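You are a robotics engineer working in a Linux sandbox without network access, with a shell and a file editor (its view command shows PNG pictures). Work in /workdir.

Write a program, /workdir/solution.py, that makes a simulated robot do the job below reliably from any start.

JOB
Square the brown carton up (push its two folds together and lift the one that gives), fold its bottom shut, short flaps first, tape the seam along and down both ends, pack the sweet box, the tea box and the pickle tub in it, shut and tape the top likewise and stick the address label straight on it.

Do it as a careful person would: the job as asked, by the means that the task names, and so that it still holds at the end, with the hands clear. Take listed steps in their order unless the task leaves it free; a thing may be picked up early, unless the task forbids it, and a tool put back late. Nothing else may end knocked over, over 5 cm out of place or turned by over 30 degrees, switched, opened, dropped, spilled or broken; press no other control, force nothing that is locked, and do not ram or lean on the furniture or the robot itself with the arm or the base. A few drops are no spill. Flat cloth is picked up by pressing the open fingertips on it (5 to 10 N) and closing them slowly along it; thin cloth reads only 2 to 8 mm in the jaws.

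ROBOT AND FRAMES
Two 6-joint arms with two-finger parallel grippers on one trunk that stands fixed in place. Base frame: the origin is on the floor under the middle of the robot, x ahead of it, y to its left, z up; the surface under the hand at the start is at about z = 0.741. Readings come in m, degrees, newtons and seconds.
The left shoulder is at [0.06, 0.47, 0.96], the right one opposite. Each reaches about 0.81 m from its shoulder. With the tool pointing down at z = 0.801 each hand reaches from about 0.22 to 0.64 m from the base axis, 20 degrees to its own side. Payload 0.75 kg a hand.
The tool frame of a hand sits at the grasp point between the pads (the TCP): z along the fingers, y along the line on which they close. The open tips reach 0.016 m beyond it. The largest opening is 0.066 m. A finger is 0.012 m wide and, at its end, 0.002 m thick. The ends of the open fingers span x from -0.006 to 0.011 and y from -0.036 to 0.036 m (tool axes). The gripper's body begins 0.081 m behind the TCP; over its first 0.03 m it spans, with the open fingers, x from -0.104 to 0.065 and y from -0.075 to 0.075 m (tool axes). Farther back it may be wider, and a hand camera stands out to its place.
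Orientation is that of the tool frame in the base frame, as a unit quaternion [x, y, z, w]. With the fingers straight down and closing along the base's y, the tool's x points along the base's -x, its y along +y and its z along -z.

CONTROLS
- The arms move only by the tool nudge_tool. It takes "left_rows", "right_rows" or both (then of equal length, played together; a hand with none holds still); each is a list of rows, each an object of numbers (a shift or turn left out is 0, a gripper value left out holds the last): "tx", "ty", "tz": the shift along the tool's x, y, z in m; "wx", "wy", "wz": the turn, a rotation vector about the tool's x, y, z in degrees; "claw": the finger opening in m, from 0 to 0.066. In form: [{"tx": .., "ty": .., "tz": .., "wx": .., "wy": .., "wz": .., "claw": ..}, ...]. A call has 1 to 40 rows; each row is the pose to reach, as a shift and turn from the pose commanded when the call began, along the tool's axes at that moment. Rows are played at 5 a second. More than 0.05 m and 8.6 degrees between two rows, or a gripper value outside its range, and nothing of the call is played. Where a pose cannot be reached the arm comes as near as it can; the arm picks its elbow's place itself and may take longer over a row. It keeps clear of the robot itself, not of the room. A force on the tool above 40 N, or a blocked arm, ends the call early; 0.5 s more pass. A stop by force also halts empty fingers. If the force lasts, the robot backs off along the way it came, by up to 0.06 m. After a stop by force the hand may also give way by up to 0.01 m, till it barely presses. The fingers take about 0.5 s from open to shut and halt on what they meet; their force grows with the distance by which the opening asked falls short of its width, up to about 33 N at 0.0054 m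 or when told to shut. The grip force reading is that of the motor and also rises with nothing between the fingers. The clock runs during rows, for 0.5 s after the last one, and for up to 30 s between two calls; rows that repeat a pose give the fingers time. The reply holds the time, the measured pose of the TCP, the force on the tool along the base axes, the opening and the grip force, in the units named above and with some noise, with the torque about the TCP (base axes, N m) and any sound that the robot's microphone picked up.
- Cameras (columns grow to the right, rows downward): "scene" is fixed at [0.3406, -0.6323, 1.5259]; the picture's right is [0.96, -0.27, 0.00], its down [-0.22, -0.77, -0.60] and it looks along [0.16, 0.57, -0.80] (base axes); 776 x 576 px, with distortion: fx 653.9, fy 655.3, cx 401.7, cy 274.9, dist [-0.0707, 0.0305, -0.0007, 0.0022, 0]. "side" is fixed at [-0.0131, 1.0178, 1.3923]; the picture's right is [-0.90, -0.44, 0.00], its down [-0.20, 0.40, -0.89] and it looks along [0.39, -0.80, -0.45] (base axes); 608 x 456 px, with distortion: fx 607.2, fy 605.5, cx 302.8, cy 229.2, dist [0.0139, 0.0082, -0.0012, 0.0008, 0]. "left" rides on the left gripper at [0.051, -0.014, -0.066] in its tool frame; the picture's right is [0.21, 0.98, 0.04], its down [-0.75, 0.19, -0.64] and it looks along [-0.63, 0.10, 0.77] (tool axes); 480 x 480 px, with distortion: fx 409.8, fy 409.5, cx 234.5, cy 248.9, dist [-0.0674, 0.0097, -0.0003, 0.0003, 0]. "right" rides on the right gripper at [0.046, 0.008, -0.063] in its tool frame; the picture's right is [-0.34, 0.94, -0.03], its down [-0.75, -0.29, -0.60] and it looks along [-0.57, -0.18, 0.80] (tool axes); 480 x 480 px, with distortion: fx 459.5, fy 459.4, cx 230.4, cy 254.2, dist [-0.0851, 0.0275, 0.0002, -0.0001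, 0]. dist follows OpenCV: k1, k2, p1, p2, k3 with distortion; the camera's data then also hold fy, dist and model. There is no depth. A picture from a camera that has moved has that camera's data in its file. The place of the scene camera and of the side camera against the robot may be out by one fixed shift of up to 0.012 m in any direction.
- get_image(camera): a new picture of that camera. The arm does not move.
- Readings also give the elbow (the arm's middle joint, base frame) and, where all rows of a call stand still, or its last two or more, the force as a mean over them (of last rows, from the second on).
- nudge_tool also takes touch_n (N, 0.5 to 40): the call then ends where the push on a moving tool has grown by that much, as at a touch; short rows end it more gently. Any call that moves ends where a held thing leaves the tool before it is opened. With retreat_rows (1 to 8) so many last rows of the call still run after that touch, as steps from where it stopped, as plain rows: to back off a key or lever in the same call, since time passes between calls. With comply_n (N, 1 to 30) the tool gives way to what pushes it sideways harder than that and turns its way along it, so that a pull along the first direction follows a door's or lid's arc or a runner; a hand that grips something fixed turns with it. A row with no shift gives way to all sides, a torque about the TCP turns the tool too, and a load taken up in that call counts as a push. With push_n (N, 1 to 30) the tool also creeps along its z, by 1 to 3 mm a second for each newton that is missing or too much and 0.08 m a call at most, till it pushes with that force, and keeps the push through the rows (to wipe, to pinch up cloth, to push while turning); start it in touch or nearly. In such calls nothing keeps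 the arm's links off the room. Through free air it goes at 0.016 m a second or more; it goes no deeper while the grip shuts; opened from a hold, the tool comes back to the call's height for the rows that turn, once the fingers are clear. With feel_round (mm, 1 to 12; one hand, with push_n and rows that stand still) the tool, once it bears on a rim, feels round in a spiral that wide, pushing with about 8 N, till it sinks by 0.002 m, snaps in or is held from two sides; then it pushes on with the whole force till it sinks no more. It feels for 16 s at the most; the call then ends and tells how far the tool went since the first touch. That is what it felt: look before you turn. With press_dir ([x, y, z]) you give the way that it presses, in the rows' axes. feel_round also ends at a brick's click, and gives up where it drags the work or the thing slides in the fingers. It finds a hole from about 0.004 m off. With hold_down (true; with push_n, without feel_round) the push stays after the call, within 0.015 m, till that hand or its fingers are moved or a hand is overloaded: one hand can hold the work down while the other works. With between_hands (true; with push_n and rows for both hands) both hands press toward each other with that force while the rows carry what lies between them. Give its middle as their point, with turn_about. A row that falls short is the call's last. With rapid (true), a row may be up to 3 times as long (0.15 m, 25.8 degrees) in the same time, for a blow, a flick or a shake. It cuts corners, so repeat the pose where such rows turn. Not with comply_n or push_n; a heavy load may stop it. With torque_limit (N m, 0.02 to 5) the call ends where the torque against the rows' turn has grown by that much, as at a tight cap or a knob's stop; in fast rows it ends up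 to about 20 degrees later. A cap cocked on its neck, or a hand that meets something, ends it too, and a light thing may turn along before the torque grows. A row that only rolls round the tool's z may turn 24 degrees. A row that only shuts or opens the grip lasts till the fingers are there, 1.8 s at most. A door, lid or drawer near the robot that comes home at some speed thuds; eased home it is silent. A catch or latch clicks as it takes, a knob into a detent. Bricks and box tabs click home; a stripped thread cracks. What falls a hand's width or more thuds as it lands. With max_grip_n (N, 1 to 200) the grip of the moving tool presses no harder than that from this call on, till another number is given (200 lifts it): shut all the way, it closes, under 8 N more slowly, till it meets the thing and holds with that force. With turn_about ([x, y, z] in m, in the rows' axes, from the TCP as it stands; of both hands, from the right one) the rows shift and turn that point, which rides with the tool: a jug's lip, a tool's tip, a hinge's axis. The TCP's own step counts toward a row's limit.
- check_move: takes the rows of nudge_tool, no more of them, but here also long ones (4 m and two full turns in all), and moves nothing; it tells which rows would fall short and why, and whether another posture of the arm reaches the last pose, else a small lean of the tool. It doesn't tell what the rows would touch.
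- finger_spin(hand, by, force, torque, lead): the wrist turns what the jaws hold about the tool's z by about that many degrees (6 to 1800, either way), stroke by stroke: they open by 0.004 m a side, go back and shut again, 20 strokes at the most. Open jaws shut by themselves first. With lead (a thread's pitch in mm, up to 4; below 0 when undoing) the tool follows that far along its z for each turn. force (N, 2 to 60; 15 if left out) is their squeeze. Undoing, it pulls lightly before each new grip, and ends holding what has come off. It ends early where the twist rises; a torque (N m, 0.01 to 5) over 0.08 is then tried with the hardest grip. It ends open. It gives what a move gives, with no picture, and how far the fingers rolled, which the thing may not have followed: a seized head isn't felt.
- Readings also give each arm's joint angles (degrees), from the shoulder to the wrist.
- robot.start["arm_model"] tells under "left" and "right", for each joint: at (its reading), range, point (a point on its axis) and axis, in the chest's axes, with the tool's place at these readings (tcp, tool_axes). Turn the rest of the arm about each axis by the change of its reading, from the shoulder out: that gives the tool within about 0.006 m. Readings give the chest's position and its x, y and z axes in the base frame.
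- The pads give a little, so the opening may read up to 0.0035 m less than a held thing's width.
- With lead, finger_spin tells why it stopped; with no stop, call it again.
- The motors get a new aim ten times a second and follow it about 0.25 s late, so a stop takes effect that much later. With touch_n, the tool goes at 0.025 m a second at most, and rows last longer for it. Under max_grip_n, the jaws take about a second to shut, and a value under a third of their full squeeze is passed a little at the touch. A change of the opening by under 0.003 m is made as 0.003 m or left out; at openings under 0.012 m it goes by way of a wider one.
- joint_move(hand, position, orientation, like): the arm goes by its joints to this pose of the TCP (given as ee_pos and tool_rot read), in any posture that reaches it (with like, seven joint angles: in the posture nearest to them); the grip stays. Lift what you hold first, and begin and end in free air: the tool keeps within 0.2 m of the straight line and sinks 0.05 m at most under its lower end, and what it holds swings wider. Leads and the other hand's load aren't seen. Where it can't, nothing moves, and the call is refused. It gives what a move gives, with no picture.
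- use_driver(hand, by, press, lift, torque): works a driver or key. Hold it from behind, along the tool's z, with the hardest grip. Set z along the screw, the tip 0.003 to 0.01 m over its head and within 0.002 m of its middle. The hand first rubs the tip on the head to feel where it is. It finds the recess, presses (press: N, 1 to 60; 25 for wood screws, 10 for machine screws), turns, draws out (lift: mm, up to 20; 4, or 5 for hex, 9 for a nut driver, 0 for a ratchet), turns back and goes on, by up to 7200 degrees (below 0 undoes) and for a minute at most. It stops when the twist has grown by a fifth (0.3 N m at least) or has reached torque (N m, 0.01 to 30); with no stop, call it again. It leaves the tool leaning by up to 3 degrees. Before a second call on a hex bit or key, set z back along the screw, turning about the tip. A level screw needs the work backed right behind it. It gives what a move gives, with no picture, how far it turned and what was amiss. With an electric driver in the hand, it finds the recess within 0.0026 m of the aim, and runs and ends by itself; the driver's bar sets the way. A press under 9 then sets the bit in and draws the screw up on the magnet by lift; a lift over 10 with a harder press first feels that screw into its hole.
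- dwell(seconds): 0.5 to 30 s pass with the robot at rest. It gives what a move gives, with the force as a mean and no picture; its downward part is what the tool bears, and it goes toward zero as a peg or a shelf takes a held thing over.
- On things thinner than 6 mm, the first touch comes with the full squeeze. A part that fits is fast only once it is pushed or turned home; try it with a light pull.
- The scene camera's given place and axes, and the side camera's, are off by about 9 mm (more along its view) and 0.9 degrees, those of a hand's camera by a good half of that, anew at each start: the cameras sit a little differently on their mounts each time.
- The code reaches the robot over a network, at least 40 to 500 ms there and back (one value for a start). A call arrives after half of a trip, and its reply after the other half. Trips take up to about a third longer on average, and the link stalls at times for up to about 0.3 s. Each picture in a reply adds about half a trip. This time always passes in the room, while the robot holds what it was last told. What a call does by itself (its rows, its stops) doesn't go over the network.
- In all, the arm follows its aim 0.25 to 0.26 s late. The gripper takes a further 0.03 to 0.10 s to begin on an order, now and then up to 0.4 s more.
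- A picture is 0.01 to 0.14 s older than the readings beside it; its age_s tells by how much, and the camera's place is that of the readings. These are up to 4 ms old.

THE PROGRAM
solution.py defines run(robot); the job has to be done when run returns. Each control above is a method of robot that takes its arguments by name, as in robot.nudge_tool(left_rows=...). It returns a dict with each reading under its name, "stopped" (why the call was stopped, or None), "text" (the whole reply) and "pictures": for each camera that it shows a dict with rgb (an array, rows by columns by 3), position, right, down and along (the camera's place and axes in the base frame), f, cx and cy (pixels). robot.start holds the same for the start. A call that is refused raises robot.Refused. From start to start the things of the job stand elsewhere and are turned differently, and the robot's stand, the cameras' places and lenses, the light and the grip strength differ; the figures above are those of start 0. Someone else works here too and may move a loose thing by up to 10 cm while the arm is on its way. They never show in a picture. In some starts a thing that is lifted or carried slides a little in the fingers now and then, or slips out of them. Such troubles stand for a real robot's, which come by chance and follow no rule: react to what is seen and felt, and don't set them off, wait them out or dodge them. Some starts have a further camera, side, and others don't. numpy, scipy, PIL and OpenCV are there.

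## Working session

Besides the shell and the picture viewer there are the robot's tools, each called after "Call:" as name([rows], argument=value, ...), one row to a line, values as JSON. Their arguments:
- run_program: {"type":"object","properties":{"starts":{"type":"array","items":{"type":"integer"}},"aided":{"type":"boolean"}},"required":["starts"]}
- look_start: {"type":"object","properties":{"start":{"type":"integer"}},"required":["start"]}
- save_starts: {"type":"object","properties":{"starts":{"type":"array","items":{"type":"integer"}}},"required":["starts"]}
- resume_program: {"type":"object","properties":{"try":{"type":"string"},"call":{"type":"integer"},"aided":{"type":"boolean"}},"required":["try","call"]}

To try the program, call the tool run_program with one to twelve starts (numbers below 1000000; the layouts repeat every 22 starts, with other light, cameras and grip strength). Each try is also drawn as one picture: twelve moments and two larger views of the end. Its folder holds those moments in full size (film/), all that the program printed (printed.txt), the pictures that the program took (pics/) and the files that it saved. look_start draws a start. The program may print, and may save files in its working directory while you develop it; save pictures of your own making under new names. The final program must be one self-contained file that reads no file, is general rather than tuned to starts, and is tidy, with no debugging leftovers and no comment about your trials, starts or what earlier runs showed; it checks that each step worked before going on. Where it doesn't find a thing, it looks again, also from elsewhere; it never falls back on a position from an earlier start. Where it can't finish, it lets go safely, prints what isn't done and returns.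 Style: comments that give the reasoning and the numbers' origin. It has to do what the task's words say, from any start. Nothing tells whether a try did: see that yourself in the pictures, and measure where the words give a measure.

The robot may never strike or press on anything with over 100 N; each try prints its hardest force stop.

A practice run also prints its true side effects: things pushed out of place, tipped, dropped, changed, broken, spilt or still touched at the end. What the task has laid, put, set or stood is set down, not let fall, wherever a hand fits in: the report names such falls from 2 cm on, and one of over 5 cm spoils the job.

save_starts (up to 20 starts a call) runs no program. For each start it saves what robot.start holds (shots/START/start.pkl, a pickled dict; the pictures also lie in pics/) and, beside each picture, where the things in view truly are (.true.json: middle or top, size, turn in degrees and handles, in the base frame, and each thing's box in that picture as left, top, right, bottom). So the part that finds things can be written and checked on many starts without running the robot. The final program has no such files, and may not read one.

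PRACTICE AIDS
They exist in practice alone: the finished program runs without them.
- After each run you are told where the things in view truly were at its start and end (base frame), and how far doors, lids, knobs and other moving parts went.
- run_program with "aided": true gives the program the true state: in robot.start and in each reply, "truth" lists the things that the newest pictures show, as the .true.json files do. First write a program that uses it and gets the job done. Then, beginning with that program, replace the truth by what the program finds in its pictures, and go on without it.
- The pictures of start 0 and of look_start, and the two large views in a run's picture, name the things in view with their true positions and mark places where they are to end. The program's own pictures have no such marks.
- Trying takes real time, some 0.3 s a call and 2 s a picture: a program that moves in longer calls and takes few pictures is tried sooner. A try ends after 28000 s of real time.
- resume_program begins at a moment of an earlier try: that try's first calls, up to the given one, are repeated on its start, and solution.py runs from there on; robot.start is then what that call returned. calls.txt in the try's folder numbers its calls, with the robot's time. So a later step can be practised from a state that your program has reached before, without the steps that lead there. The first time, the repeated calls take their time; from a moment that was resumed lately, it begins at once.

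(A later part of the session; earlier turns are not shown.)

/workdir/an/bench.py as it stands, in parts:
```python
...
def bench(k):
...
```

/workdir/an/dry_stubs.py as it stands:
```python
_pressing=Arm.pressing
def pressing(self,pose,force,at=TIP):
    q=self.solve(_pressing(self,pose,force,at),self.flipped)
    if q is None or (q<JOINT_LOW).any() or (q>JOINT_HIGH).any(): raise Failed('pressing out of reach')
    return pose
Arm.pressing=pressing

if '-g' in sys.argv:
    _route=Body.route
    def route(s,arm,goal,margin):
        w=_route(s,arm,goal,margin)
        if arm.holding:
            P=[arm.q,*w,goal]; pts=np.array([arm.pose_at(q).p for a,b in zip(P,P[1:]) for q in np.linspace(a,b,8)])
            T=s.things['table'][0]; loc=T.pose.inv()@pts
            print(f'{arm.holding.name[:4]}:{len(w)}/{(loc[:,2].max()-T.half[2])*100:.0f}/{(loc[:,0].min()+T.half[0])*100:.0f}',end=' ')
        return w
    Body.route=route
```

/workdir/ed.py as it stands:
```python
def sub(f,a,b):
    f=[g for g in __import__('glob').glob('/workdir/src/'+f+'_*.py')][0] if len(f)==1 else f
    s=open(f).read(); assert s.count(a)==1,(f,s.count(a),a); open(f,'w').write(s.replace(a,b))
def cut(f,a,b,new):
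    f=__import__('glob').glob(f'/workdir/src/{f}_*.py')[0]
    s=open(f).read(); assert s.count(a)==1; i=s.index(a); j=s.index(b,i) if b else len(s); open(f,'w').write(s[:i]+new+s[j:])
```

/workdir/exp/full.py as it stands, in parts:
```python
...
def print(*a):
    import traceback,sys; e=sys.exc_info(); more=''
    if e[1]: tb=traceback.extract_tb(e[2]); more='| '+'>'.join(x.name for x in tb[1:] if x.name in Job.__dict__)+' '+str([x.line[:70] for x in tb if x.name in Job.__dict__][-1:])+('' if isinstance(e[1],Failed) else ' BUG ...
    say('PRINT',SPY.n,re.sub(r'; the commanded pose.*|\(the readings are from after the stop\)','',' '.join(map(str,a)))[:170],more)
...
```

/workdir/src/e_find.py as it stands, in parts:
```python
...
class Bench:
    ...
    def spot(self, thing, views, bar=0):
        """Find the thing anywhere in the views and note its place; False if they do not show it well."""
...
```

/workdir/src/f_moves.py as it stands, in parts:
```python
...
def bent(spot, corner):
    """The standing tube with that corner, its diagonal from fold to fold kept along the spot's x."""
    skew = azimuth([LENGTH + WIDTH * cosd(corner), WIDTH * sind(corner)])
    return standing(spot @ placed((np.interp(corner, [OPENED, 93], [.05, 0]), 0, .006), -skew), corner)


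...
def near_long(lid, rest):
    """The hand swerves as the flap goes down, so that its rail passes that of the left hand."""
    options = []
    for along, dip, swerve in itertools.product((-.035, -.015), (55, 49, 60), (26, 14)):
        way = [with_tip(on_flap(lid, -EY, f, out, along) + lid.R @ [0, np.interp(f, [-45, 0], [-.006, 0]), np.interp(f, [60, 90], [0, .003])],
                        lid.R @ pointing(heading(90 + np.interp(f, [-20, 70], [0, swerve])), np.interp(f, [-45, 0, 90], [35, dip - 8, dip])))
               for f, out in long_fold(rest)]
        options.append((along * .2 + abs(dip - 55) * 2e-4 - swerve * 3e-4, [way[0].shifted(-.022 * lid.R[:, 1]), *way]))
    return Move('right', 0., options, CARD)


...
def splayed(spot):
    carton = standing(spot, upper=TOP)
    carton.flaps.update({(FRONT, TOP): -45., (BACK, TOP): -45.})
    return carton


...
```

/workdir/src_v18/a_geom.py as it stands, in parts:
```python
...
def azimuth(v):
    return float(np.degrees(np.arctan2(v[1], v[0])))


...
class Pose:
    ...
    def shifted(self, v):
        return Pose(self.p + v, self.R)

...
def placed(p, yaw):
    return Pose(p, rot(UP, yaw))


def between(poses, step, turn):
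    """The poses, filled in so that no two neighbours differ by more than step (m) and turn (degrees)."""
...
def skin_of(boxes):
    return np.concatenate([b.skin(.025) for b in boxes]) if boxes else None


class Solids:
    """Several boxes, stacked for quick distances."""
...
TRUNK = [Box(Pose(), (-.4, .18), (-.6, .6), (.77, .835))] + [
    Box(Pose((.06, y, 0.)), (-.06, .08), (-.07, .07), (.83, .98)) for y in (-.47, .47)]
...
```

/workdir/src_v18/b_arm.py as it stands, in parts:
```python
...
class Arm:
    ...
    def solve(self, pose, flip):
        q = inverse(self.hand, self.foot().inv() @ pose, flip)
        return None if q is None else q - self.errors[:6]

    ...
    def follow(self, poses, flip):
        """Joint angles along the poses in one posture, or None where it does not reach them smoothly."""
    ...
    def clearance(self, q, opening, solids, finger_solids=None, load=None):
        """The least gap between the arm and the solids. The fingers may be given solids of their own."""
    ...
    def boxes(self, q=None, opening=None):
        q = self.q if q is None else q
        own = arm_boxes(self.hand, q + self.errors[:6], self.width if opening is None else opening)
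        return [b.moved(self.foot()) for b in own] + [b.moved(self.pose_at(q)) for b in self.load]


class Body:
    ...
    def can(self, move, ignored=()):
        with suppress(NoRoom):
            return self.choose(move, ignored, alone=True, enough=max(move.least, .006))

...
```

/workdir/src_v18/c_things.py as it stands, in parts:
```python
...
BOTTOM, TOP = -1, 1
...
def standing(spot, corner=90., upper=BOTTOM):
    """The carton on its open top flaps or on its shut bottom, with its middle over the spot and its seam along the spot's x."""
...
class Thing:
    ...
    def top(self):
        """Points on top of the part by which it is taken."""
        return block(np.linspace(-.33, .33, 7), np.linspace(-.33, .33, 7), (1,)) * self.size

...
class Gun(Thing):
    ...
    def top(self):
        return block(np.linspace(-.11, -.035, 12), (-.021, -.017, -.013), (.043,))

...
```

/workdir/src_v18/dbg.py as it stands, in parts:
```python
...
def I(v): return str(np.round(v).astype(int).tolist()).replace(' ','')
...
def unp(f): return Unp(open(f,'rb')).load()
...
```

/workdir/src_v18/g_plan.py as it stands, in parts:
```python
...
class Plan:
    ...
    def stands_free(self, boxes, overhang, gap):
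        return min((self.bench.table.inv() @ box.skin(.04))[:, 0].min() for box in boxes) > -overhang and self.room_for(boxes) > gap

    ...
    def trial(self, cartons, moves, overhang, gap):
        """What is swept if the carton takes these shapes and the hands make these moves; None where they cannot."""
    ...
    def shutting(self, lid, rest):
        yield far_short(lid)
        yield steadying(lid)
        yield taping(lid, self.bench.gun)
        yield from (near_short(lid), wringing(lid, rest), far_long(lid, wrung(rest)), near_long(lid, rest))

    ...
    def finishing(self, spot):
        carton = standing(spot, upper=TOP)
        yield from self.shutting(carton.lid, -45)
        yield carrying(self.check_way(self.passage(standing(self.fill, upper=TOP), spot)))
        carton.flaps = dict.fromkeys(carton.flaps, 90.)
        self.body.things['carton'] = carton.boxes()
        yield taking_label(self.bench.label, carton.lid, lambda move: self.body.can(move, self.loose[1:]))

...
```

View /workdir/runs/095_start316/film.png

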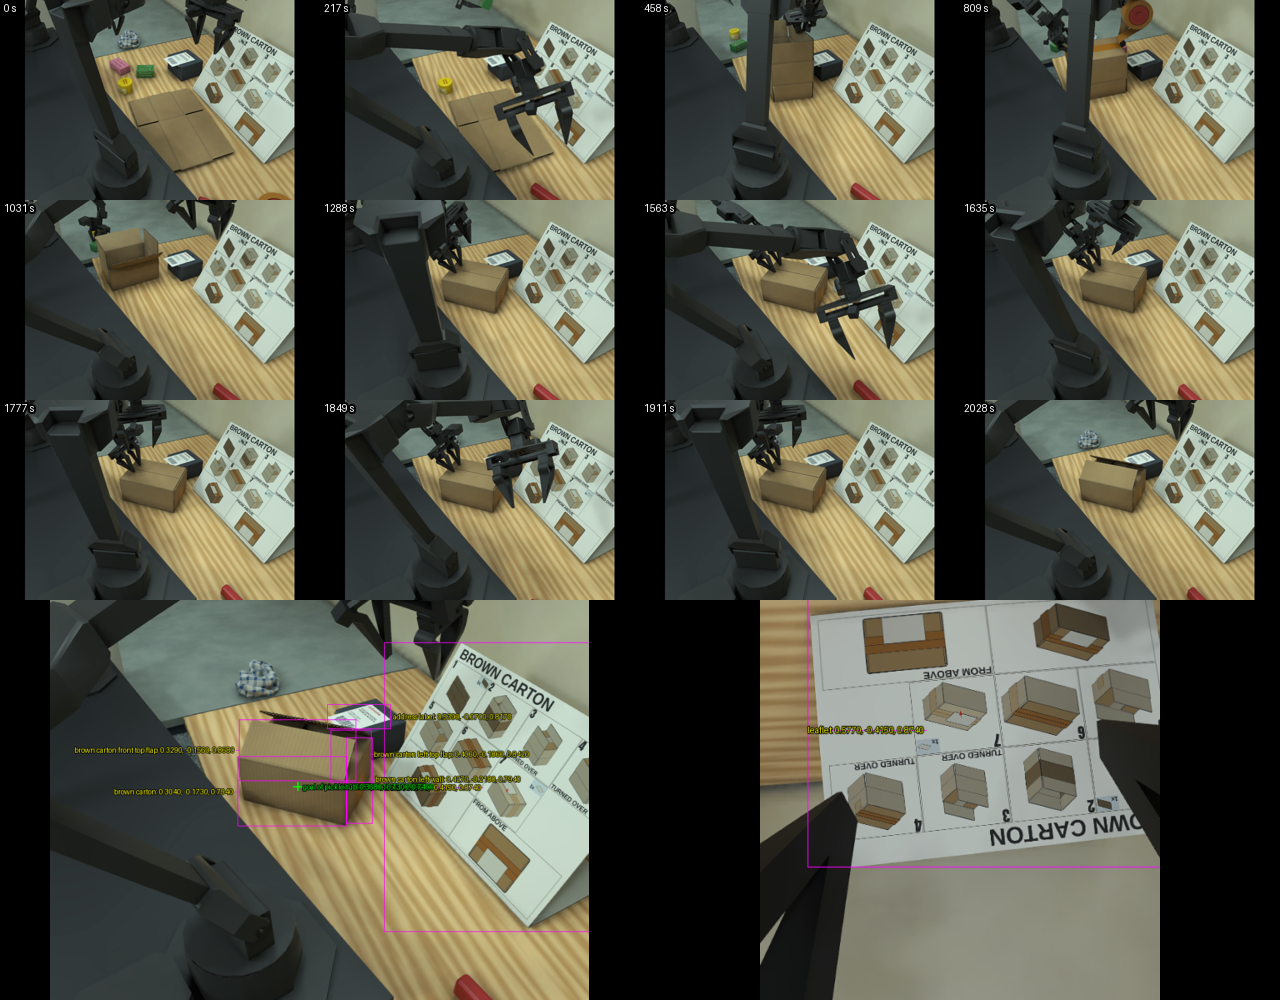

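```bash
cd /workdir && cat > an/plays.py <<'E'
from dev import *
import re as _re
ds=[d for g in sys.argv[1:] for d in glob.glob('runs/'+g)]
ds.sort(key=lambda d:int(d.split('start')[1])%22)
for d in ds:
    try: J=unp(d+'/ck_s2.pkl')[2]
    except Exception as e: continue
    P=J.plan; out=[]; flat=J.bench.carton
    def play(spot,cartons,moves,overhang,gap=.012):
        best=-1
        for p in (0,.0025,.005,.01,.014):
            slips=[placed((x*p,y*p,0),0)@spot@placed((0,0,0),300*x*y*p) for x in(1,-1) for y in(1,-1)]
            if all(P.trial(cartons(spot),moves(s),overhang,gap+p) for s in slips[:4 if p else 1]): best=p*1e3
            else: break
        return best
    out=[play(P.bottom,lambda s:[standing(s)],lambda s:P.shutting(standing(s).lid,0),.02),
         play(P.bend,lambda s:[bent(s,c) for c in(33,90,135)],P.squaring,.02),
         play(P.fill,lambda s:[splayed(s)],P.filling,.035,.008),
         play(P.top,lambda s:[standing(s,upper=TOP)],P.finishing,.02),
         play(P.top,lambda s:[standing(s,upper=TOP)],lambda s:P.shutting(standing(s,upper=TOP).lid,-45),.02)]
    print(int(d.split('start')[1])%22,d[5:],'bottom,bend,fill,top,topshut',out,I([*P.top.p[:2]*1e3,azimuth(P.top.R[:,0])]),flush=True)
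E
(time ./py an/plays.py '095_*' '092_*' > /tmp/p1.txt) 2>&1 | grep real & ./py an/plays.py '084_*' '086_*' '081_*' > /tmp/p2.txt; wait; cat /tmp/p1.txt /tmp/p2.txt | sort -n | sed 's/bottom,bend,fill,top,topshut//; s/\.0//g'
```

```text
real	4m13.719s
0 084_start110  [14, 14, 5, 14, 14] [432,-40,-25]
0 092_start220  [14, 14, 5, 14, 14] [428,-40,-25]
1 092_start221  [14, 14, 5, 14, 14] [400,-40,-25]
2 081_start90  [14, 14, 5, 14, 14] [400,-120,-25]
3 081_start47  [14, 14, 14, 14, 14] [400,-40,-25]
4 084_start114  [14, 14, 14, 14, 14] [464,-40,-32]
4 095_start312  [14, 14, 14, 14, 14] [464,-40,-32]
5 084_start115  [14, 14, 5, 14, 14] [428,-40,-25]
5 095_start313  [14, 14, 5, 14, 14] [428,-40,-25]
6 084_start116  [14, 14, 14, 14, 14] [400,-40,-25]
6 086_start204  [14, 14, 14, 14, 14] [400,-40,-25]
6 092_start204  [14, 14, 14, 14, 14] [400,-40,-25]
6 095_start314  [14, 14, 14, 14, 14] [400,-40,-25]
7 081_start73  [14, 14, 5, 14, 14] [400,-80,-18]
7 095_start315  [14, 14, 0, 14, 14] [380,-80,-25]
8 081_start52  [14, 14, 10, 5, 5] [340,-160,-55]
8 081_start74  [14, 14, 10, 5, 5] [340,-160,-55]
8 095_start316  [14, 14, 10, 0, 0] [380,-140,-55]
9 084_start119  [14, 14, 14, 14, 14] [453,-40,-32]
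9 086_start207  [14, 14, 14, 14, 14] [453,-40,-32]
9 095_start317  [14, 14, 14, 14, 14] [449,-40,-32]
10 081_start76  [10, 14, 14, 14, 14] [461,-40,-32]
10 095_start318  [5, 14, 5, 14, 14] [465,-40,-32]
11 081_start33  [14, 14, 14, 14, 14] [380,-140,-32]
11 095_start319  [14, 14, 14, 14, 14] [380,-140,-25]
12 095_start320  [14, 14, 14, 14, 14] [464,-40,-32]
13 084_start101  [14, 14, 14, 14, 14] [437,-40,-25]
14 084_start102  [14, 14, 14, 14, 14] [400,-40,-25]
14 092_start212  [14, 14, 14, 14, 14] [400,-40,-25]
15 081_start81  [14, 14, 5, 14, 14] [400,-40,-25]
15 092_start213  [14, 14, 5, 14, 14] [400,-40,-25]
16 081_start82  [14, 14, 14, 14, 14] [400,-40,-25]
16 084_start104  [14, 14, 14, 14, 14] [400,-40,-25]
16 092_start214  [14, 14, 14, 14, 14] [400,-40,-25]
17 084_start105  [14, 14, 14, 14, 14] [413,-40,-25]
17 092_start215  [14, 14, 14, 14, 14] [413,-40,-25]
18 084_start106  [14, 14, 14, 14, 14] [400,-40,-25]
18 092_start216  [14, 14, 14, 14, 14] [400,-40,-25]
18 095_start304  [14, 14, 14, 14, 14] [400,-40,-25]
19 084_start107  [14, 14, 14, 14, 14] [415,-40,-25]
19 092_start217  [14, 14, 14, 14, 14] [423,-40,-25]
19 095_start305  [14, 14, 14, 14, 14] [423,-40,-25]
20 081_start64  [14, 14, 5, 14, 14] [400,-140,-32]
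20 081_start86  [14, 14, 5, 14, 14] [400,-140,-32]
20 092_start218  [14, 14, 5, 14, 14] [400,-140,-32]
20 095_start306  [14, 14, 5, 14, 14] [400,-140,-32]
21 081_start87  [14, 14, 14, 14, 14] [400,-40,-25]
21 084_start87  [14, 14, 14, 14, 14] [400,-40,-25]
21 092_start153  [14, 14, 14, 14, 14] [400,-40,-25]
21 092_start219  [14, 14, 14, 14, 14] [400,-40,-25]
```

```bash
cd /workdir && cat > an/top8.py <<'E'
from dev import *
J=unp('runs/'+sys.argv[1]+'/ck_s2.pkl')[2]; P=J.plan
C=lambda s:[standing(s,upper=TOP)]
def why(s):
    if not P.stands_free(C(s)[0].boxes(),.02,.012): return '#'
    J.body.things['carton']=C(s)[0].boxes(); k=0
    try:
        for k,m in enumerate(P.finishing(s)):
            if not J.body.can(m,P.loose[1:]): return 'fstnwFNcL'[k]
    except Failed: return 'w'
    return 'O'
print(I(J.bench.table.p*1e3),azimuth(J.bench.table.R[:,0]))
for yaw in (5,-10,-25,-40,-48,-55,-62,-70):
    print('yaw',yaw,' y from -300 to 140')
    for x in np.arange(.28,.43,.02):
        print(round(x*1e3),''.join(why(placed((x,y,J.bench.height),yaw)) for y in np.arange(-.3,.15,.02)),flush=True)
E
./py an/top8.py 095_start316 > /tmp/a.txt & ./py an/top8.py 081_start52 > /tmp/b.txt; wait; paste /tmp/a.txt /tmp/b.txt
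```

```text
[275,293,742] -12.0	[270,298,741] -11.0
yaw 5  y from -300 to 140	yaw 5  y from -300 to 140
280 #######################	280 #######################
300 #######################	300 #######################
320 stttttttttttttt########	320 sttttttttttttttt#######
340 stttttttttttttttttff###	340 sttttttttttttttttttff##
360 ssttttttttt#####ttfffff	360 ssttttttttt#t###ttfffff
380 ##################fffff	380 ##################fffff
400 ###################ffff	400 ###################ffff
420 ###################ffff	420 ###################ffff
yaw -10  y from -300 to 140	yaw -10  y from -300 to 140
280 #######################	280 #######################
300 #######################	300 #######################
320 stttttttttttttttttt####	320 sttttttttttttttttttt###
340 ssttttttttttttttttttfff	340 sstttttttttttttttttttff
360 ssttttt#####ttttttttfff	360 ssttttt#####ttttttttfff
380 #sstt############ttffff	380 #sstt############ttffff
400 ###################ffff	400 ###################ffff
420 ####################fff	420 ####################fff
yaw -25  y from -300 to 140	yaw -25  y from -300 to 140
280 #######################	280 #######################
300 #######################	300 #######################
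320 #######################	320 #######################
340 ssttttttt#ttttttttttt##	340 ssttttttttttttttttttt##
360 ssstttt######tttttttttf	360 sssttttt#####tttttttttf
380 #####tt##########ttttff	380 #####tt##########ttttff
400 ##################ttfff	400 ##################ttfff
420 ####################fff	420 ####################fff
yaw -40  y from -300 to 140	yaw -40  y from -300 to 140
280 #######################	280 #######################
300 #######################	300 #######################
320 #######################	320 #######################
340 ssssttNNNN##Ntttttt####	340 sssstNNNNN##Ntttttt####
360 ##ssstttt######tttttttt	360 #sssstttt######tttttttt
380 #######tt########tttttf	380 #######tt########tttttf
400 ##################tttff	400 #######t##########tttff
420 ###################ttff	420 ###################ttff
yaw -48  y from -300 to 140	yaw -48  y from -300 to 140
280 #######################	280 #######################
300 #######################	300 #######################
320 #######################	320 #######################
340 sssssNNNNNt#tttttt#####	340 sssssNNNNNttttttttt####
360 ##sssstNNN######ttttttt	360 ##sssstNNNt#####ttttttt
380 ########tt#######tttttt	380 #######ttt#######tttttt
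400 ##################ttttf	400 ##################ttttf
420 ###################tttf	420 ###################tttf
yaw -55  y from -300 to 140	yaw -55  y from -300 to 140
280 #######################	280 #######################
300 #######################	300 #######################
320 ssssssOOtttttt#########	320 ssssssOOtttttt#########
340 sssssscOttttttttttt####	340 sssssscOttttttttttt####
360 ##sssfsctttt#####tttttt	360 #ssssfsctttt#####tttttt
380 ########Ot########ttttt	380 #######stt########ttttt
400 ##################ttttf	400 ##################ttttt
420 ###################tttf	420 ###################tttf
yaw -62  y from -300 to 140	yaw -62  y from -300 to 140
280 #######################	280 #######################
300 #######################	300 #######################
320 sfssssstttttttt########	320 sfssssstttttttt########
340 ssfsssssttttttttttt####	340 ssfssssstttttttttttt###
360 #ssssssssttt#####tttttt	360 ssfssssssttt#####tttttt
380 #######ssst#######ttttt	380 ######sssst#######ttttt
400 ###################tttf	400 ###################tttf
420 ###################tttf	420 ###################tttf
yaw -70  y from -300 to 140	yaw -70  y from -300 to 140
280 #######################	280 #######################
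300 #######################	300 #######################
320 sssssssssttttttt#######	320 ssssssssstttttttt######
340 ssssssssssttttttttttt##	340 sssssssssstttttttttttt#
360 ssssssssssstt##tttttttt	360 ssssssssssstttttttttttt
380 #####sssssss######ttttf	380 ####ssssssss######ttttf
400 ###################tttf	400 ###################tttf
420 ###################ttff	420 ###################ttff
```

```bash
cd /workdir && cat > an/top8.py <<'E'
from dev import *
J=unp('runs/'+sys.argv[1]+'/ck_s2.pkl')[2]; P=J.plan
C=lambda s:[standing(s,upper=TOP)]
def why(s):
    if not P.stands_free(C(s)[0].boxes(),.02,.012): return '#'
    J.body.things['carton']=C(s)[0].boxes(); k=0; o=''
    try:
        for k,m in enumerate(P.finishing(s)):
            if not J.body.can(m,P.loose[1:]): o+='fstnwFNcL'[k]
    except Failed: o+='w'
    return o or 'O'
for yaw in map(float,sys.argv[2:]):
    print('yaw',yaw,' y from -220 to -100')
    for x in np.arange(.32,.385,.01):
        print(round(x*1e3),''.join(why(placed((x,y,J.bench.height),yaw)).ljust(5) for y in np.arange(-.22,-.09,.02)),flush=True)
E
./py an/top8.py 095_start316 -30 -36 -42 > /tmp/a.txt & ./py an/top8.py 095_start316 -47 -51 -55 > /tmp/b.txt; wait; paste /tmp/a.txt /tmp/b.txt; grep -n "TRUNK" src/a_geom.py src/c_things.py; sed -n '/^TRUNK/,+3p' src/a_geom.py
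```

```text
yaw -30.0  y from -220 to -100	yaw -47.0  y from -220 to -100
320 #    #    #    #    #    #    #    	320 #    #    #    #    #    #    #    
330 twNc twN  twN  twN  twN  twN  tw   	330 sNc  Nc   N    N    N    N    O    
340 twNc twN  twN  twN  twN  #    #    	340 sNc  Nc   N    N    N    N    N    
350 tNc  tN   tN   tN   tN   #    #    	350 stNc Nc   N    N    N    N    N    
360 tc   tc   t    tw   #    #    #    	360 stNc stNc tNc  tN   N    Nw   #    
370 tc   tc   t    tw   #    #    #    	370 #    stNc tNc  tN   tN   #    #    
380 #    #    t    #    #    #    #    	380 #    #    #    #    tN   #    #    
yaw -36.0  y from -220 to -100	yaw -51.0  y from -220 to -100
320 #    #    #    #    #    #    #    	320 sNc  fNc  O    O    O    t    t    
330 twNc twN  twN  twN  twN  twN  twN  	330 sNc  Nc   N    O    O    t    t    
340 twNc twN  twN  twN  twN  twN  #    	340 sNc  sNc  fN   N    O    t    t    
350 tNc  tNc  tN   tN   tN   tN   #    	350 sNc  sNc  Nc   N    O    O    t    
360 tNc  tNc  tN   tN   #    #    #    	360 stNc sNc  Nc   N    N    w    #    
370 #    tNc  tN   tN   #    #    #    	370 #    stNc stNc tN   N    Nw   #    
380 #    #    tN   tN   #    #    #    	380 #    #    #    #    tN   tNw  #    
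yaw -42.0  y from -220 to -100	yaw -55.0  y from -220 to -100
320 #    #    #    #    #    #    #    	320 sNc  sNc  O    O    t    t    t    
330 twNc twN  twN  twN  twN  twN  twN  	330 fsNc sNc  c    O    t    t    t    
340 tNc  Nc   N    N    N    N    #    	340 sNc  sNc  c    O    t    t    t    
350 stNc tNc  tN   tN   N    N    #    	350 sNc  sNc  sc   O    t    t    t    
360 stNc tNc  tN   tN   tNw  #    #    	360 sNc  fsNc sNc  c    t    t    tw   
370 #    tNc  tNc  tN   tNw  #    #    	370 #    sNc  sNc  sc   t    tL   #    
380 #    #    #    tN   tNw  #    #    	380 #    #    #    #    O    tL   #    
src/a_geom.py:219:TRUNK = [Box(Pose(), (-.4, .18), (-.6, .6), (.77, .835))] + [
TRUNK = [Box(Pose(), (-.4, .18), (-.6, .6), (.77, .835))] + [
    Box(Pose((.06, y, 0.)), (-.06, .08), (-.07, .07), (.83, .98)) for y in (-.47, .47)]
```

```bash
cd /workdir && cat > an/nl8.py <<'E'
from dev import *
J=unp('runs/095_start316/ck_s2.pkl')[2]; P=J.plan; B=J.body; a=B.right
def explain(m):
    a=getattr(B,m.hand)
    for o in m.options:
        poses=between(o[1],.04,12.); s=f'{o[0]:.4f}'
        for flip in(False,True):
            path=a.follow(poses,flip)
            if path is None:
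                k=next(k for k in range(1,len(poses)+1) if a.follow(poses[:k],flip) is None); q=a.solve(poses[k-1],flip); s+=f' | {k}/{len(poses)} {None if q is None else I(np.degrees(q))}'
            else:
                G={n:[a.clearance(q,m.opening,Solids(bs),None,skin_of(m.load)) for q in path] for n,bs in {**B.things,'trunk':TRUNK}.items() if n not in P.loose}
                n=min(G,key=lambda n:min(G[n])); s+=f' | OK {n} gap {min(G[n])*1e3:.0f} at {np.argmin(G[n])}'
        print(s)
if __name__=='__main__':
  for x,y,yaw in((.34,-.14,-46),(.35,-.15,-47)):
    print(x,y,yaw); explain(near_long(standing(placed((x,y,J.bench.height),yaw),upper=TOP).lid,-45))
E
./py an/nl8.py; sed -n '/^BODY_POINTS/,+3p;/^def arm_boxes/,+14p;/^GRIPPER/,+10p' src/a_geom.py; sed -n 175,218p src/a_geom.py
```

```text
0.34 -0.14 -46
-0.0148 | 6/13 [61,-12,146,-55,6,-117] | 8/13 [55,-7,140,-159,-9,-22]
-0.0112 | 8/13 [59,-6,140,-33,6,-141] | 10/13 [56,-1,136,-179,-8,-1]
-0.0136 | 7/13 [58,-9,147,-156,3,-21] | 8/13 [55,-7,145,-35,-7,-147]
-0.0100 | 8/13 [59,-6,145,-126,5,-48] | 9/13 [57,-4,142,34,-6,149]
-0.0138 | 8/13 [55,-6,136,8,13,170] | 7/13 [58,-9,139,174,-16,9]
-0.0102 | 10/13 [56,0,132,1,13,180] | 9/13 [57,-3,134,174,-17,9]
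-0.0108 | 5/13 [60,-16,151,-82,6,-89] | 6/13 [56,-13,147,145,-7,39]
-0.0072 | 6/13 [58,-13,147,-56,6,-116] | 9/13 [53,-4,139,-173,-9,-7]
-0.0096 | 6/13 [56,-13,151,-151,5,-25] | 7/13 [53,-10,148,-19,-7,-162]
-0.0060 | 7/13 [56,-10,148,-136,5,-38] | 8/13 [54,-7,145,22,-6,160]
-0.0098 | 7/13 [53,-9,140,6,12,174] | 7/13 [53,-9,140,-174,-15,-6]
-0.0062 | 8/13 [54,-6,137,-4,12,-173] | 8/13 [54,-6,137,176,-16,7]
0.35 -0.15 -47
-0.0148 | 6/13 [58,-12,146,-51,5,-123] | 7/13 [55,-10,143,173,-7,9]
-0.0112 | 7/13 [58,-10,143,-46,6,-127] | 10/13 [53,-1,137,-171,-8,-9]
-0.0136 | 7/13 [55,-10,148,-170,3,-9] | 8/13 [52,-7,145,-45,-7,-138]
-0.0100 | 7/13 [59,-9,147,-122,7,-50] | 9/13 [55,-4,143,20,-6,162]
-0.0138 | 7/13 [55,-9,140,-2,12,-176] | 7/13 [55,-9,140,178,-15,4]
-0.0102 | 9/13 [55,-3,134,-3,13,-175] | 9/13 [55,-3,134,177,-17,5]
-0.0108 | 5/13 [57,-16,151,-82,5,-91] | 6/13 [53,-13,147,157,-6,25]
-0.0072 | 6/13 [55,-13,147,-51,5,-122] | 8/13 [52,-7,141,177,-8,4]
-0.0096 | 6/13 [53,-13,151,-162,5,-15] | 7/13 [50,-10,148,-31,-8,-151]
-0.0060 | 7/13 [54,-10,148,-146,4,-30] | 8/13 [52,-7,146,6,-6,175]
-0.0098 | 7/13 [50,-10,140,9,12,169] | 6/13 [53,-13,143,174,-14,9]
-0.0062 | 8/13 [52,-7,137,-1,12,-178] | 8/13 [52,-7,137,179,-16,2]
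BODY_POINTS = np.concatenate([box.skin(.022) for box in BODY])
LINK_RADIUS = .036


def arm_boxes(hand, q, opening):
    tool, joints, axes = chain(hand, q)
    boxes = [b.moved(tool) for b in BODY]
    boxes += [Box(tool, x, (s * opening / 2, s * (opening / 2 + thick)), z) for s in (-1, 1) for x, thick, z in FINGER]
    for a, b in ((joints[1], joints[2]), (joints[2], joints[3])):
        boxes.append(Box(Pose(a, axes_zx(b - a, axes[1])), (-.04, .04), (-.035, .035), (0, norm(b - a) + .02)))
    return boxes


def gravity_torques(hand, q):
    """What the joints bear (N m), with the links as three point masses."""
    tool, joints, axes = chain(hand, q)
    torques = np.zeros(6)
    for mass, centre, n in ((.8, joints[1] + .7 * (joints[2] - joints[1]), 2),
                            (.7, joints[2] + .6 * (joints[3] - joints[2]), 3), (.8, tool @ [-.012, 0, -.115], 6)):
    def __init__(self, boxes):
        self.R = np.concatenate([b.pose.R.T for b in boxes]).astype(np.float32)
        self.offset = np.concatenate([b.pose.p @ b.pose.R for b in boxes]).astype(np.float32)[:, None]
        self.half = np.concatenate([b.half for b in boxes]).astype(np.float32)[:, None]

    def distance(self, points):
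        """Signed distance of each point from the nearest box."""
        d = (np.abs(self.R @ points.T.astype(np.float32) - self.offset) - self.half).reshape(-1, 3, len(points))
        return (np.sqrt((np.maximum(d, 0) ** 2).sum(1)) + np.minimum(d.max(1), 0)).min(0)

    def hide(self, eye, points, grown=0.):
        """Whether a box, grown by so much, lies between the eye and each point."""
        start, half = self.R @ eye[:, None] - self.offset, self.half + grown
        way = self.R @ (points - eye).T + 1e-12
        a, b = ((s * half - start) / way for s in (-1, 1))
        enter, leave = np.minimum(a, b).reshape(-1, 3, len(points)).max(1), np.maximum(a, b).reshape(-1, 3, len(points)).min(1)
        return ((enter < leave) & (enter > 0) & (enter < 1)).any(0)


# ======================================================================== the robot's build

# Link lengths and joint ranges are those of robot.start["arm_model"]. The three wrist axes meet in
# one point, so the joint angles for a pose follow in closed form.
SIDE = {'left': 1., 'right': -1.}
UPPER_ARM, FOREARM, HAND = np.hypot(.3, .06), .3, .2
CRANK = np.arctan2(.06, .3)
JOINT_LOW = np.radians([-175, -104, 2, -175, -105, -175])
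JOINT_HIGH = np.radians([175, 70, 178, 175, 126, 175])
OPEN = .066
TIP = np.array([.0045, 0., .0155])          # middle of the fingers' ends, in tool axes

# The gripper's body in tool axes, measured in pictures: rail, camera, its bracket, the housing on
# the other side (two steps), its bracket, motor, wrist.
BODY = [Box(Pose(), *extents) for extents in (
    ((-.022, .017), (-.076, .076), (-.100, -.076)),
    ((.040, .066), (-.028, .028), (-.096, -.064)),
    ((.015, .050), (-.020, .020), (-.108, -.085)),
    ((-.104, -.060), (-.024, .024), (-.111, -.092)),
    ((-.118, -.060), (-.024, .024), (-.138, -.111)),
    ((-.062, -.020), (-.015, .015), (-.138, -.110)),
    ((-.040, .020), (-.036, .036), (-.138, -.100)),
    ((-.030, .030), (-.040, .040), (-.225, -.138)))]
# A finger as three steps: x range, thickness, z range.
FINGER = (((-.008, .014), .010, (-.003, .016)), ((-.015, .018), .018, (-.021, -.003)), ((-.023, .021), .026, (-.076, -.021)))
```

```bash
cd /workdir && cp -r src src_v19 && cat > e1.py <<'E'
from ed import sub, cut
sub('f','''    for along, dip, swerve in itertools.product((-.035, -.015), (55, 49, 60), (26, 14)):''','''    for along, dip, swerves in itertools.product((-.035, -.015), (55, 49, 60), ((0, 26), (0, 14), (28, 30))):''')
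sub('f','''np.interp(f, [-20, 70], [0, swerve]))''','''np.interp(f, [-20, 70], swerves))''')
sub('f','''abs(dip - 55) * 2e-4 - swerve * 3e-4, [way[0].shifted(-.022''','''abs(dip - 55) * 2e-4 - np.ptp(swerves) * 3e-4, [way[0].shifted(-.022''')
E
./py e1.py; ./py an/top8.py 095_start316 -36 -42 -45 > /tmp/a.txt & ./py an/top8.py 095_start316 -47 -51 -55 > /tmp/b.txt; wait; paste /tmp/a.txt /tmp/b.txt; cat dryall.sh; sed -n 1,80p an/dry.py
```

```text
yaw -36.0  y from -220 to -100	yaw -47.0  y from -220 to -100
320 #    #    #    #    #    #    #    	320 #    #    #    #    #    #    #    
330 twNc twN  tw   tw   tw   tw   tw   	330 sNc  Nc   N    N    N    O    O    
340 twc  tw   tw   tw   tw   tw   #    	340 sNc  Nc   N    N    N    O    O    
350 tc   tc   t    t    t    t    #    	350 stNc Nc   N    N    N    O    O    
360 tc   tc   t    t    #    #    #    	360 stNc stNc tNc  tN   O    w    #    
370 #    tc   t    t    #    #    #    	370 #    stc  tc   t    t    #    #    
380 #    #    t    t    #    #    #    	380 #    #    #    #    t    #    #    
yaw -42.0  y from -220 to -100	yaw -51.0  y from -220 to -100
320 #    #    #    #    #    #    #    	320 sNc  fNc  O    O    O    t    t    
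330 twNc twN  twN  twN  twN  tw   tw   	330 sNc  Nc   N    O    O    t    t    
340 tNc  Nc   N    N    N    O    #    	340 sNc  sNc  fN   N    O    t    t    
350 stNc tc   t    t    O    O    #    	350 sNc  sNc  Nc   N    O    O    t    
360 stc  tc   t    t    tw   #    #    	360 stNc sNc  Nc   N    O    w    #    
370 #    tc   tc   t    tw   #    #    	370 #    stNc stNc tN   O    w    #    
380 #    #    #    t    tw   #    #    	380 #    #    #    #    t    tw   #    
yaw -45.0  y from -220 to -100	yaw -55.0  y from -220 to -100
320 #    #    #    #    #    #    #    	320 sNc  sNc  O    O    t    t    t    
330 tNc  tNc  tN   tN   tN   t    t    	330 fsNc sNc  c    O    t    t    t    
340 sNc  Nc   N    N    N    O    O    	340 sNc  sNc  c    O    t    t    t    
350 stNc tNc  N    N    N    O    O    	350 sNc  sNc  sc   O    t    t    t    
360 stNc tc   tc   t    t    #    #    	360 sNc  fsNc sNc  c    t    t    tw   
370 #    stc  tc   t    t    #    #    	370 #    sNc  sNc  sc   t    tL   #    
380 #    #    #    t    t    #    #    	380 #    #    #    #    O    tL   #    
# sh dryall.sh "flags" layouts...
F=$1; shift; rm -f /tmp/dry_*.txt
echo $@ | tr ' ' '\n' | xargs -P2 -I{} sh -c "./py an/dry.py {} $F > /tmp/dry_{}.txt 2>&1"
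for k in $@; do cat /tmp/dry_$k.txt | cut -c1-330; done
"""kinematic dry run of the whole job on layouts, perception stubbed: ./py an/dry.py 0 1 2"""
import dev
from dev import *
from an.bench import bench
import traceback

class Mock:
    class Refused(Exception): pass
    def __init__(s):
        s.start=shot(0); s.q={h:np.radians(np.delete(s.start[h+'_joint angles'],2)) for h in SIDE}; s.w={h:OPEN for h in SIDE}; s.t=1; s.n=0; s.shut={h:0 for h in SIDE}
    def reply(s):
        r=dict(time=round(s.t,1),stopped=None,text='time:',pictures={},heard='snap' if any(f.f_code.co_name=='end_strip' and 'higher' in f.f_locals for f,_ in traceback.walk_stack(sys._getframe())) else 'rip'); s.n+=1
        for h in SIDE:
            q=getattr(s.body,h).aim_q
            r.update({h+'_joint angles':np.insert(np.degrees(q),2,0),h+'_ee_pos':chain(h,q)[0].p,h+'_ft_force':[0,0,0],h+'_width':max(s.w[h],s.shut[h])})
        return r
    def nudge_tool(s,**k):
        for h in SIDE:
            o=last=chain(h,s.q[h])[0]
            for r in k.get(h+'_rows',[]):
                v=np.array([r[x] for x in ROW_KEYS]); p=o@Pose(v[:3],from_vec(np.radians(v[3:])))
                if 'claw' in r:
                    s.w[h]=r['claw']; s.shut[h]=0
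                    if r['claw']==0:
                        f=sys._getframe()
                        while f.f_code.co_name in('nudge_tool','play','move','grip','grip_card'): f=f.f_back
                        n=f.f_code.co_name; s.shut[h]=f.f_locals['width'] if n=='grasp' else 0 if n in('begin','wring','shut_long') else .0034
                assert norm(p.p-last.p)<.05 and p.angle_to(last)<8.6,('row too long',norm(p.p-last.p),p.angle_to(last)); last=p
                q=inverse(h,p,s.q[h][4]<0); s.q[h]=s.q[h] if q is None else q
        s.t+=.8+.2*len(k.get('left_rows') or k['right_rows']); return s.reply()
    def joint_move(s,hand,position,orientation,like):
        s.q[hand]=inverse(hand,Pose(position,Rotation.from_quat(orientation).as_matrix()),like[5]<0); s.t+=2.5; return s.reply()
    def dwell(s,seconds): s.t+=seconds; return s.reply()
def track(self,views,shift=.015,corners=None,flaps=None):
    last=self.carton; c=last.at(last.pose,(84 if corners==(12,92) else np.mean(corners)) if corners else None)
    if corners and corners[0]>30: c.pose=c.pose.shifted(level(last.middle-c.middle))
    c.flaps.update({k:v[0] for k,v in (flaps or {}).items()})
    return self.enter_carton(c)
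Bench.track=track; Sight.picture=lambda *a:None; _t=Bench.taped
BARE=[]
Bench.shows_bare=lambda *a:bool(BARE and BARE.pop()); Bench.find_roller=lambda s,v,g:g+([0,.008,-.01] if '-r' in sys.argv else 0)
_tape=Job.tape
def tape(s): BARE[:]=[1,1]*('-r' in sys.argv); _tape(s)
Job.tape=tape; Sight.share=lambda *a:1; Bench.patches=lambda s,g,*a:[(0,0,g.pose.p)]; Job.tacked=False; Job.slip=np.zeros(3); Job.label_manner=None; Bench.confirm=lambda *a:True; Bench.spot=lambda *a:True; Bench.survey=lambda s:None; Sight.picture=lambda *a:None; Sight.overview=lambda *a:[]
exec(open('/workdir/an/dry_stubs.py').read())
def dry(k):
    b,B=bench(k); R=b.robot=Mock(); R.body=b; job=Job.__new__(Job); job.body=b; job.bench=B; job.left,job.right=b.arms; job.plan=Plan(B)
    out=[]; t0=time.time(); f=f'/tmp/plan{k}.pkl'
    try:
        for j,(name,step) in enumerate(job.steps()):
            t=R.t
            if j==1 and '-c' in sys.argv and os.path.exists(f):
                job.plan.__dict__.update(unp(f))
            else: step()
            if j==1: pickle.dump({a:v for a,v in job.plan.__dict__.items() if a not in('bench','body','swept')},open(f,'wb'))
            out.append(f'{R.t-t:.0f}')
        print(k,'OK',' '.join(f'{n} {I([*s.p[:2]*1e3,azimuth(s.R[:,0])])}' for n,s in vars(job.plan).items() if isinstance(s,Pose)),f'| t={R.t:.0f} n={R.n} cpu={time.time()-t0:.0f}',flush=True)
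    except Exception as e:
        tb=[x for x in traceback.extract_tb(e.__traceback__)][1:]; L=dev._src.split('\n')
        print(k,'FAIL',j,name,repr(e),'>'.join(x.name for x in tb if x.name in Job.__dict__),[L[x.lineno-1].strip()[:110] for x in tb if x.filename=='src' and x.name in Job.__dict__][-1:] if isinstance(e,Failed) else L[tb[-1].lineno-1],flush=True)
    return job
if __name__=='__main__':
    for k in [int(a) for a in sys.argv[1:] if a[0]!='-']: dry(k)
```

```bash
cd /workdir && sed -n '/def track/,/def shows_bare/p' src/e_find.py; sed -n '/def packed/,+22p' src/e_find.py; grep -n "def " src/d_sight.py src/e_find.py | cut -c1-150
```

```text
    def track(self, views, shift=.015, corners=None, flaps=None):
        """Fit the carton's place to the views; also its corner, within (least, most), and some flaps, each near one of its given angles."""
        last, flaps = self.carton, flaps or {}
        unsure = [4 + list(last.flaps).index(key) for key in flaps]
        sure = [k for k in range(12) if k not in unsure]

        def carton_at(x):
            carton = last.at(last.pose, x[3])
            carton.pose = carton.pose.shifted(level(last.middle - carton.middle)).turned(UP, x[2], last.middle).shifted([x[0], x[1], x[4]])
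            carton.flaps.update(zip(flaps, x[5:]))
            return carton

        def shape(x):
            return carton_at(x).boxes()

        def ranked(seeds, spans, count, only):
            return [x for x, _ in sorted((search(views, shape, x, spans, count, only=only) for x in seeds), key=lambda found: -found[1])]

        def refined(x, only):
            x = ranked([x], .35 * spans, 7, only)[0]
            for k, angles in enumerate(flaps.values()):
                swing, turns = np.eye(len(x))[5 + k], np.add.outer(angles, np.arange(-8, 9, 2) - angles[0]).ravel()
                # A flap that is seen edge on gives no evidence, so the first angle holds unless another is clearly better.
                x = x + swing * max(turns, key=lambda turn: flap_score(views, shape(x + swing * turn), unsure[k]) - min(.3 * abs(turn), 5))
            return polish(views, shape, x, [*spans[:4], .002] + [5] * len(flaps), reaches=(5, 3, 2))[:2]

        low, high = corners or (last.corner, last.corner)
        x = np.array([0, 0, 0, (low + high) / 2, 0, *(angles[0] for angles in flaps.values())])
        spans = np.array([.016, .016, 7, min(8, (high - low) / 2), 0] + [0] * len(flaps))
        n = int(np.ceil(shift / .016))
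        seeds = around(x, spans, [n, n, min(n, 3), int((high - low) / 16.1) + 1] + [1] * (len(x) - 4))
        x, share = max((refined(x, only) for only in [None] + [sure] * bool(flaps) for x in ranked(seeds, spans, 7, only)[:3]), key=lambda fit: fit[1])
        # The right place finds about half of the edges; a wrong one up to a quarter, by chance.
        return self.enter_carton(carton_at(x)) if share > .3 else None

    def watch(self, arms, shift=.015, corners=None, flaps=None):
        """Find the carton with the scene camera and those of the given arms; failing that, from other sides and farther round."""
        for distance, swerve, dip in ((.36, 0, 55), (.42, 30, 50), (.5, -20, 60)):
            views = []
            for arm in arms:
                with suppress(NoRoom):
                    views.append(self.sight.look(arm, self.carton.middle + .02 * UP, distance, swerve, dip))
            if self.track(views + self.sight.overview(), shift, corners, flaps):
                return self.carton
            shift = min(4 * shift, .11)
        raise Failed('the carton is not to be seen as it should be')

    def shows_bare(self, views, normal, spots):
    def packed(self, good):
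        """Whether the good is seen in the carton. The camera stands a little aside, since from straight above a lid may shine."""
        lid, middle = self.carton.lid, good.pose @ good.middle
        view = self.sight.look(self.body.left, middle - np.copysign(.06, (lid.inv() @ middle)[0] + .02) * lid.R[:, 0], .3, 0, 84)
        return any(self.carton.covers(patch[2]) for bar in (0, 1) for patch in self.patches(good, [view], bar))

    def labelled(self):
        """Whether white is seen where the label should lie, clear of the tape, which may shine."""
        points = self.carton.lid @ block(np.linspace(-.04, .04, 9), LABEL_SIDE + np.linspace(0, .025, 4), (BOARD / 2,))
        return self.sight.share(self.sight.look(self.body.right, points.mean(0), .3, 0, 65), self.label.colour, points) > .4

    def find_flat(self):
        """A first, rough sight of the flat carton."""
        middle = np.array([.43, -.16, TABLE])
        for arm, distance in ((None, 0), (self.body.right, .55), (self.body.left, .55), (self.body.right, .45)):
            with suppress(NoRoom):
                view = self.sight.look(arm, middle - .06 * EY, distance, 0, 70) if arm else self.sight.picture()
                if sighting := flat_in_view(view, [*middle[:2], -90], (6, 7, 5)):
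                    return sighting[0]
        raise Failed('the carton is nowhere to be seen')

    def survey(self):
        """Look at the flat carton from many sides, calibrate the robot on it, and find everything else."""
src/d_sight.py:5:def told_pose(picture):
src/d_sight.py:16:    def __init__(self, picture, body, arm=None):
src/d_sight.py:29:    def place(self):
src/d_sight.py:35:    def pixels(self, points):
src/d_sight.py:44:    def ground(self, pixels, height):
src/d_sight.py:51:    def cast(self):
src/d_sight.py:54:    def tones_at(self, pixels):
src/d_sight.py:59:    def sees(self, points, boxes=(), margin=.003):
src/d_sight.py:66:def warm(tones):
src/d_sight.py:71:def pale(tones):
src/d_sight.py:76:def rim(half_x, half_y):
src/d_sight.py:91:    def __init__(self, view, plates, reach, looks=warm, only=None):
src/d_sight.py:120:    def points(self, plates):
src/d_sight.py:124:    def shifts(self, plates):
src/d_sight.py:127:    def match(self):
src/d_sight.py:135:    def misses(self, plates):
src/d_sight.py:138:    def hits(self, plates):
src/d_sight.py:141:    def share(self, plates):
src/d_sight.py:148:def search(views, shape, x, spans, count, looks=warm, only=None):
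src/d_sight.py:166:def flap_score(views, plates, k):
src/d_sight.py:173:def scan(views, shape, seeds, spans, looks=warm):
src/d_sight.py:175:    def best(places, spans, keep):
src/d_sight.py:181:def around(x, spans, counts):
src/d_sight.py:186:def polish(views, shape, x, spans, looks=warm, only=None, reaches=(7, 4, 2)):
src/d_sight.py:194:        def misses(change):
src/d_sight.py:207:def fit_outline(sightings, corners, faint, x, doubt, blinds):
src/d_sight.py:220:    def misses(change):
src/d_sight.py:241:    def __init__(self, body):
src/d_sight.py:246:    def picture(self, arm=None):
src/d_sight.py:253:    def overview(self):
src/d_sight.py:257:    def look(self, arm, target, distance, swerve=0., dip=60., roll=None):
src/d_sight.py:274:    def tones(self, view, points):
src/d_sight.py:278:    def learn_casts(self, views, card):
src/d_sight.py:284:    def coloured(self, view, colour, bar):
src/d_sight.py:302:    def share(self, view, colour, points):
src/d_sight.py:307:    def patches(self, view, colour, bar, height):
src/e_find.py:16:def flat_top(x):
src/e_find.py:23:def flat_in_view(view, guess, counts):
src/e_find.py:32:def calibrate(body, views, guess):
src/e_find.py:47:    def shape(z):
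src/e_find.py:53:    def misses(z):
src/e_find.py:71:    def __init__(self, body):
src/e_find.py:79:    def enter(self, thing, pose):
src/e_find.py:83:    def enter_carton(self, carton):
src/e_find.py:88:    def patches(self, thing, views, bar):
src/e_find.py:95:    def fit(self, thing, patches, guess, doubt):
src/e_find.py:97:        def corners(x):
src/e_find.py:111:    def spot(self, thing, views, bar=0):
src/e_find.py:115:        def support(middle):
src/e_find.py:130:    def confirm(self, thing, view):
src/e_find.py:139:    def lies_still(self, thing, view):
src/e_find.py:143:    def seek(self, thing, arm, views=()):
src/e_find.py:159:    def review(self, arm):
src/e_find.py:166:    def gun_overturned(self, arm):
src/e_find.py:178:        def warmth(pose):
src/e_find.py:185:    def track(self, views, shift=.015, corners=None, flaps=None):
src/e_find.py:191:        def carton_at(x):
src/e_find.py:197:        def shape(x):
src/e_find.py:200:        def ranked(seeds, spans, count, only):
src/e_find.py:203:        def refined(x, only):
src/e_find.py:220:    def watch(self, arms, shift=.015, corners=None, flaps=None):
src/e_find.py:232:    def shows_bare(self, views, normal, spots):
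src/e_find.py:244:    def taped(self):
src/e_find.py:256:    def find_roller(self, view, guess):
src/e_find.py:270:    def packed(self, good):
src/e_find.py:276:    def labelled(self):
src/e_find.py:281:    def find_flat(self):
src/e_find.py:291:    def survey(self):
src/e_find.py:315:    def find_things(self, x, good, overviews):
src/e_find.py:332:    def find_room(self, views):
src/e_find.py:351:    def find_table(self, views):
src/e_find.py:373:    def find_leaflet(self, views, flat):
```

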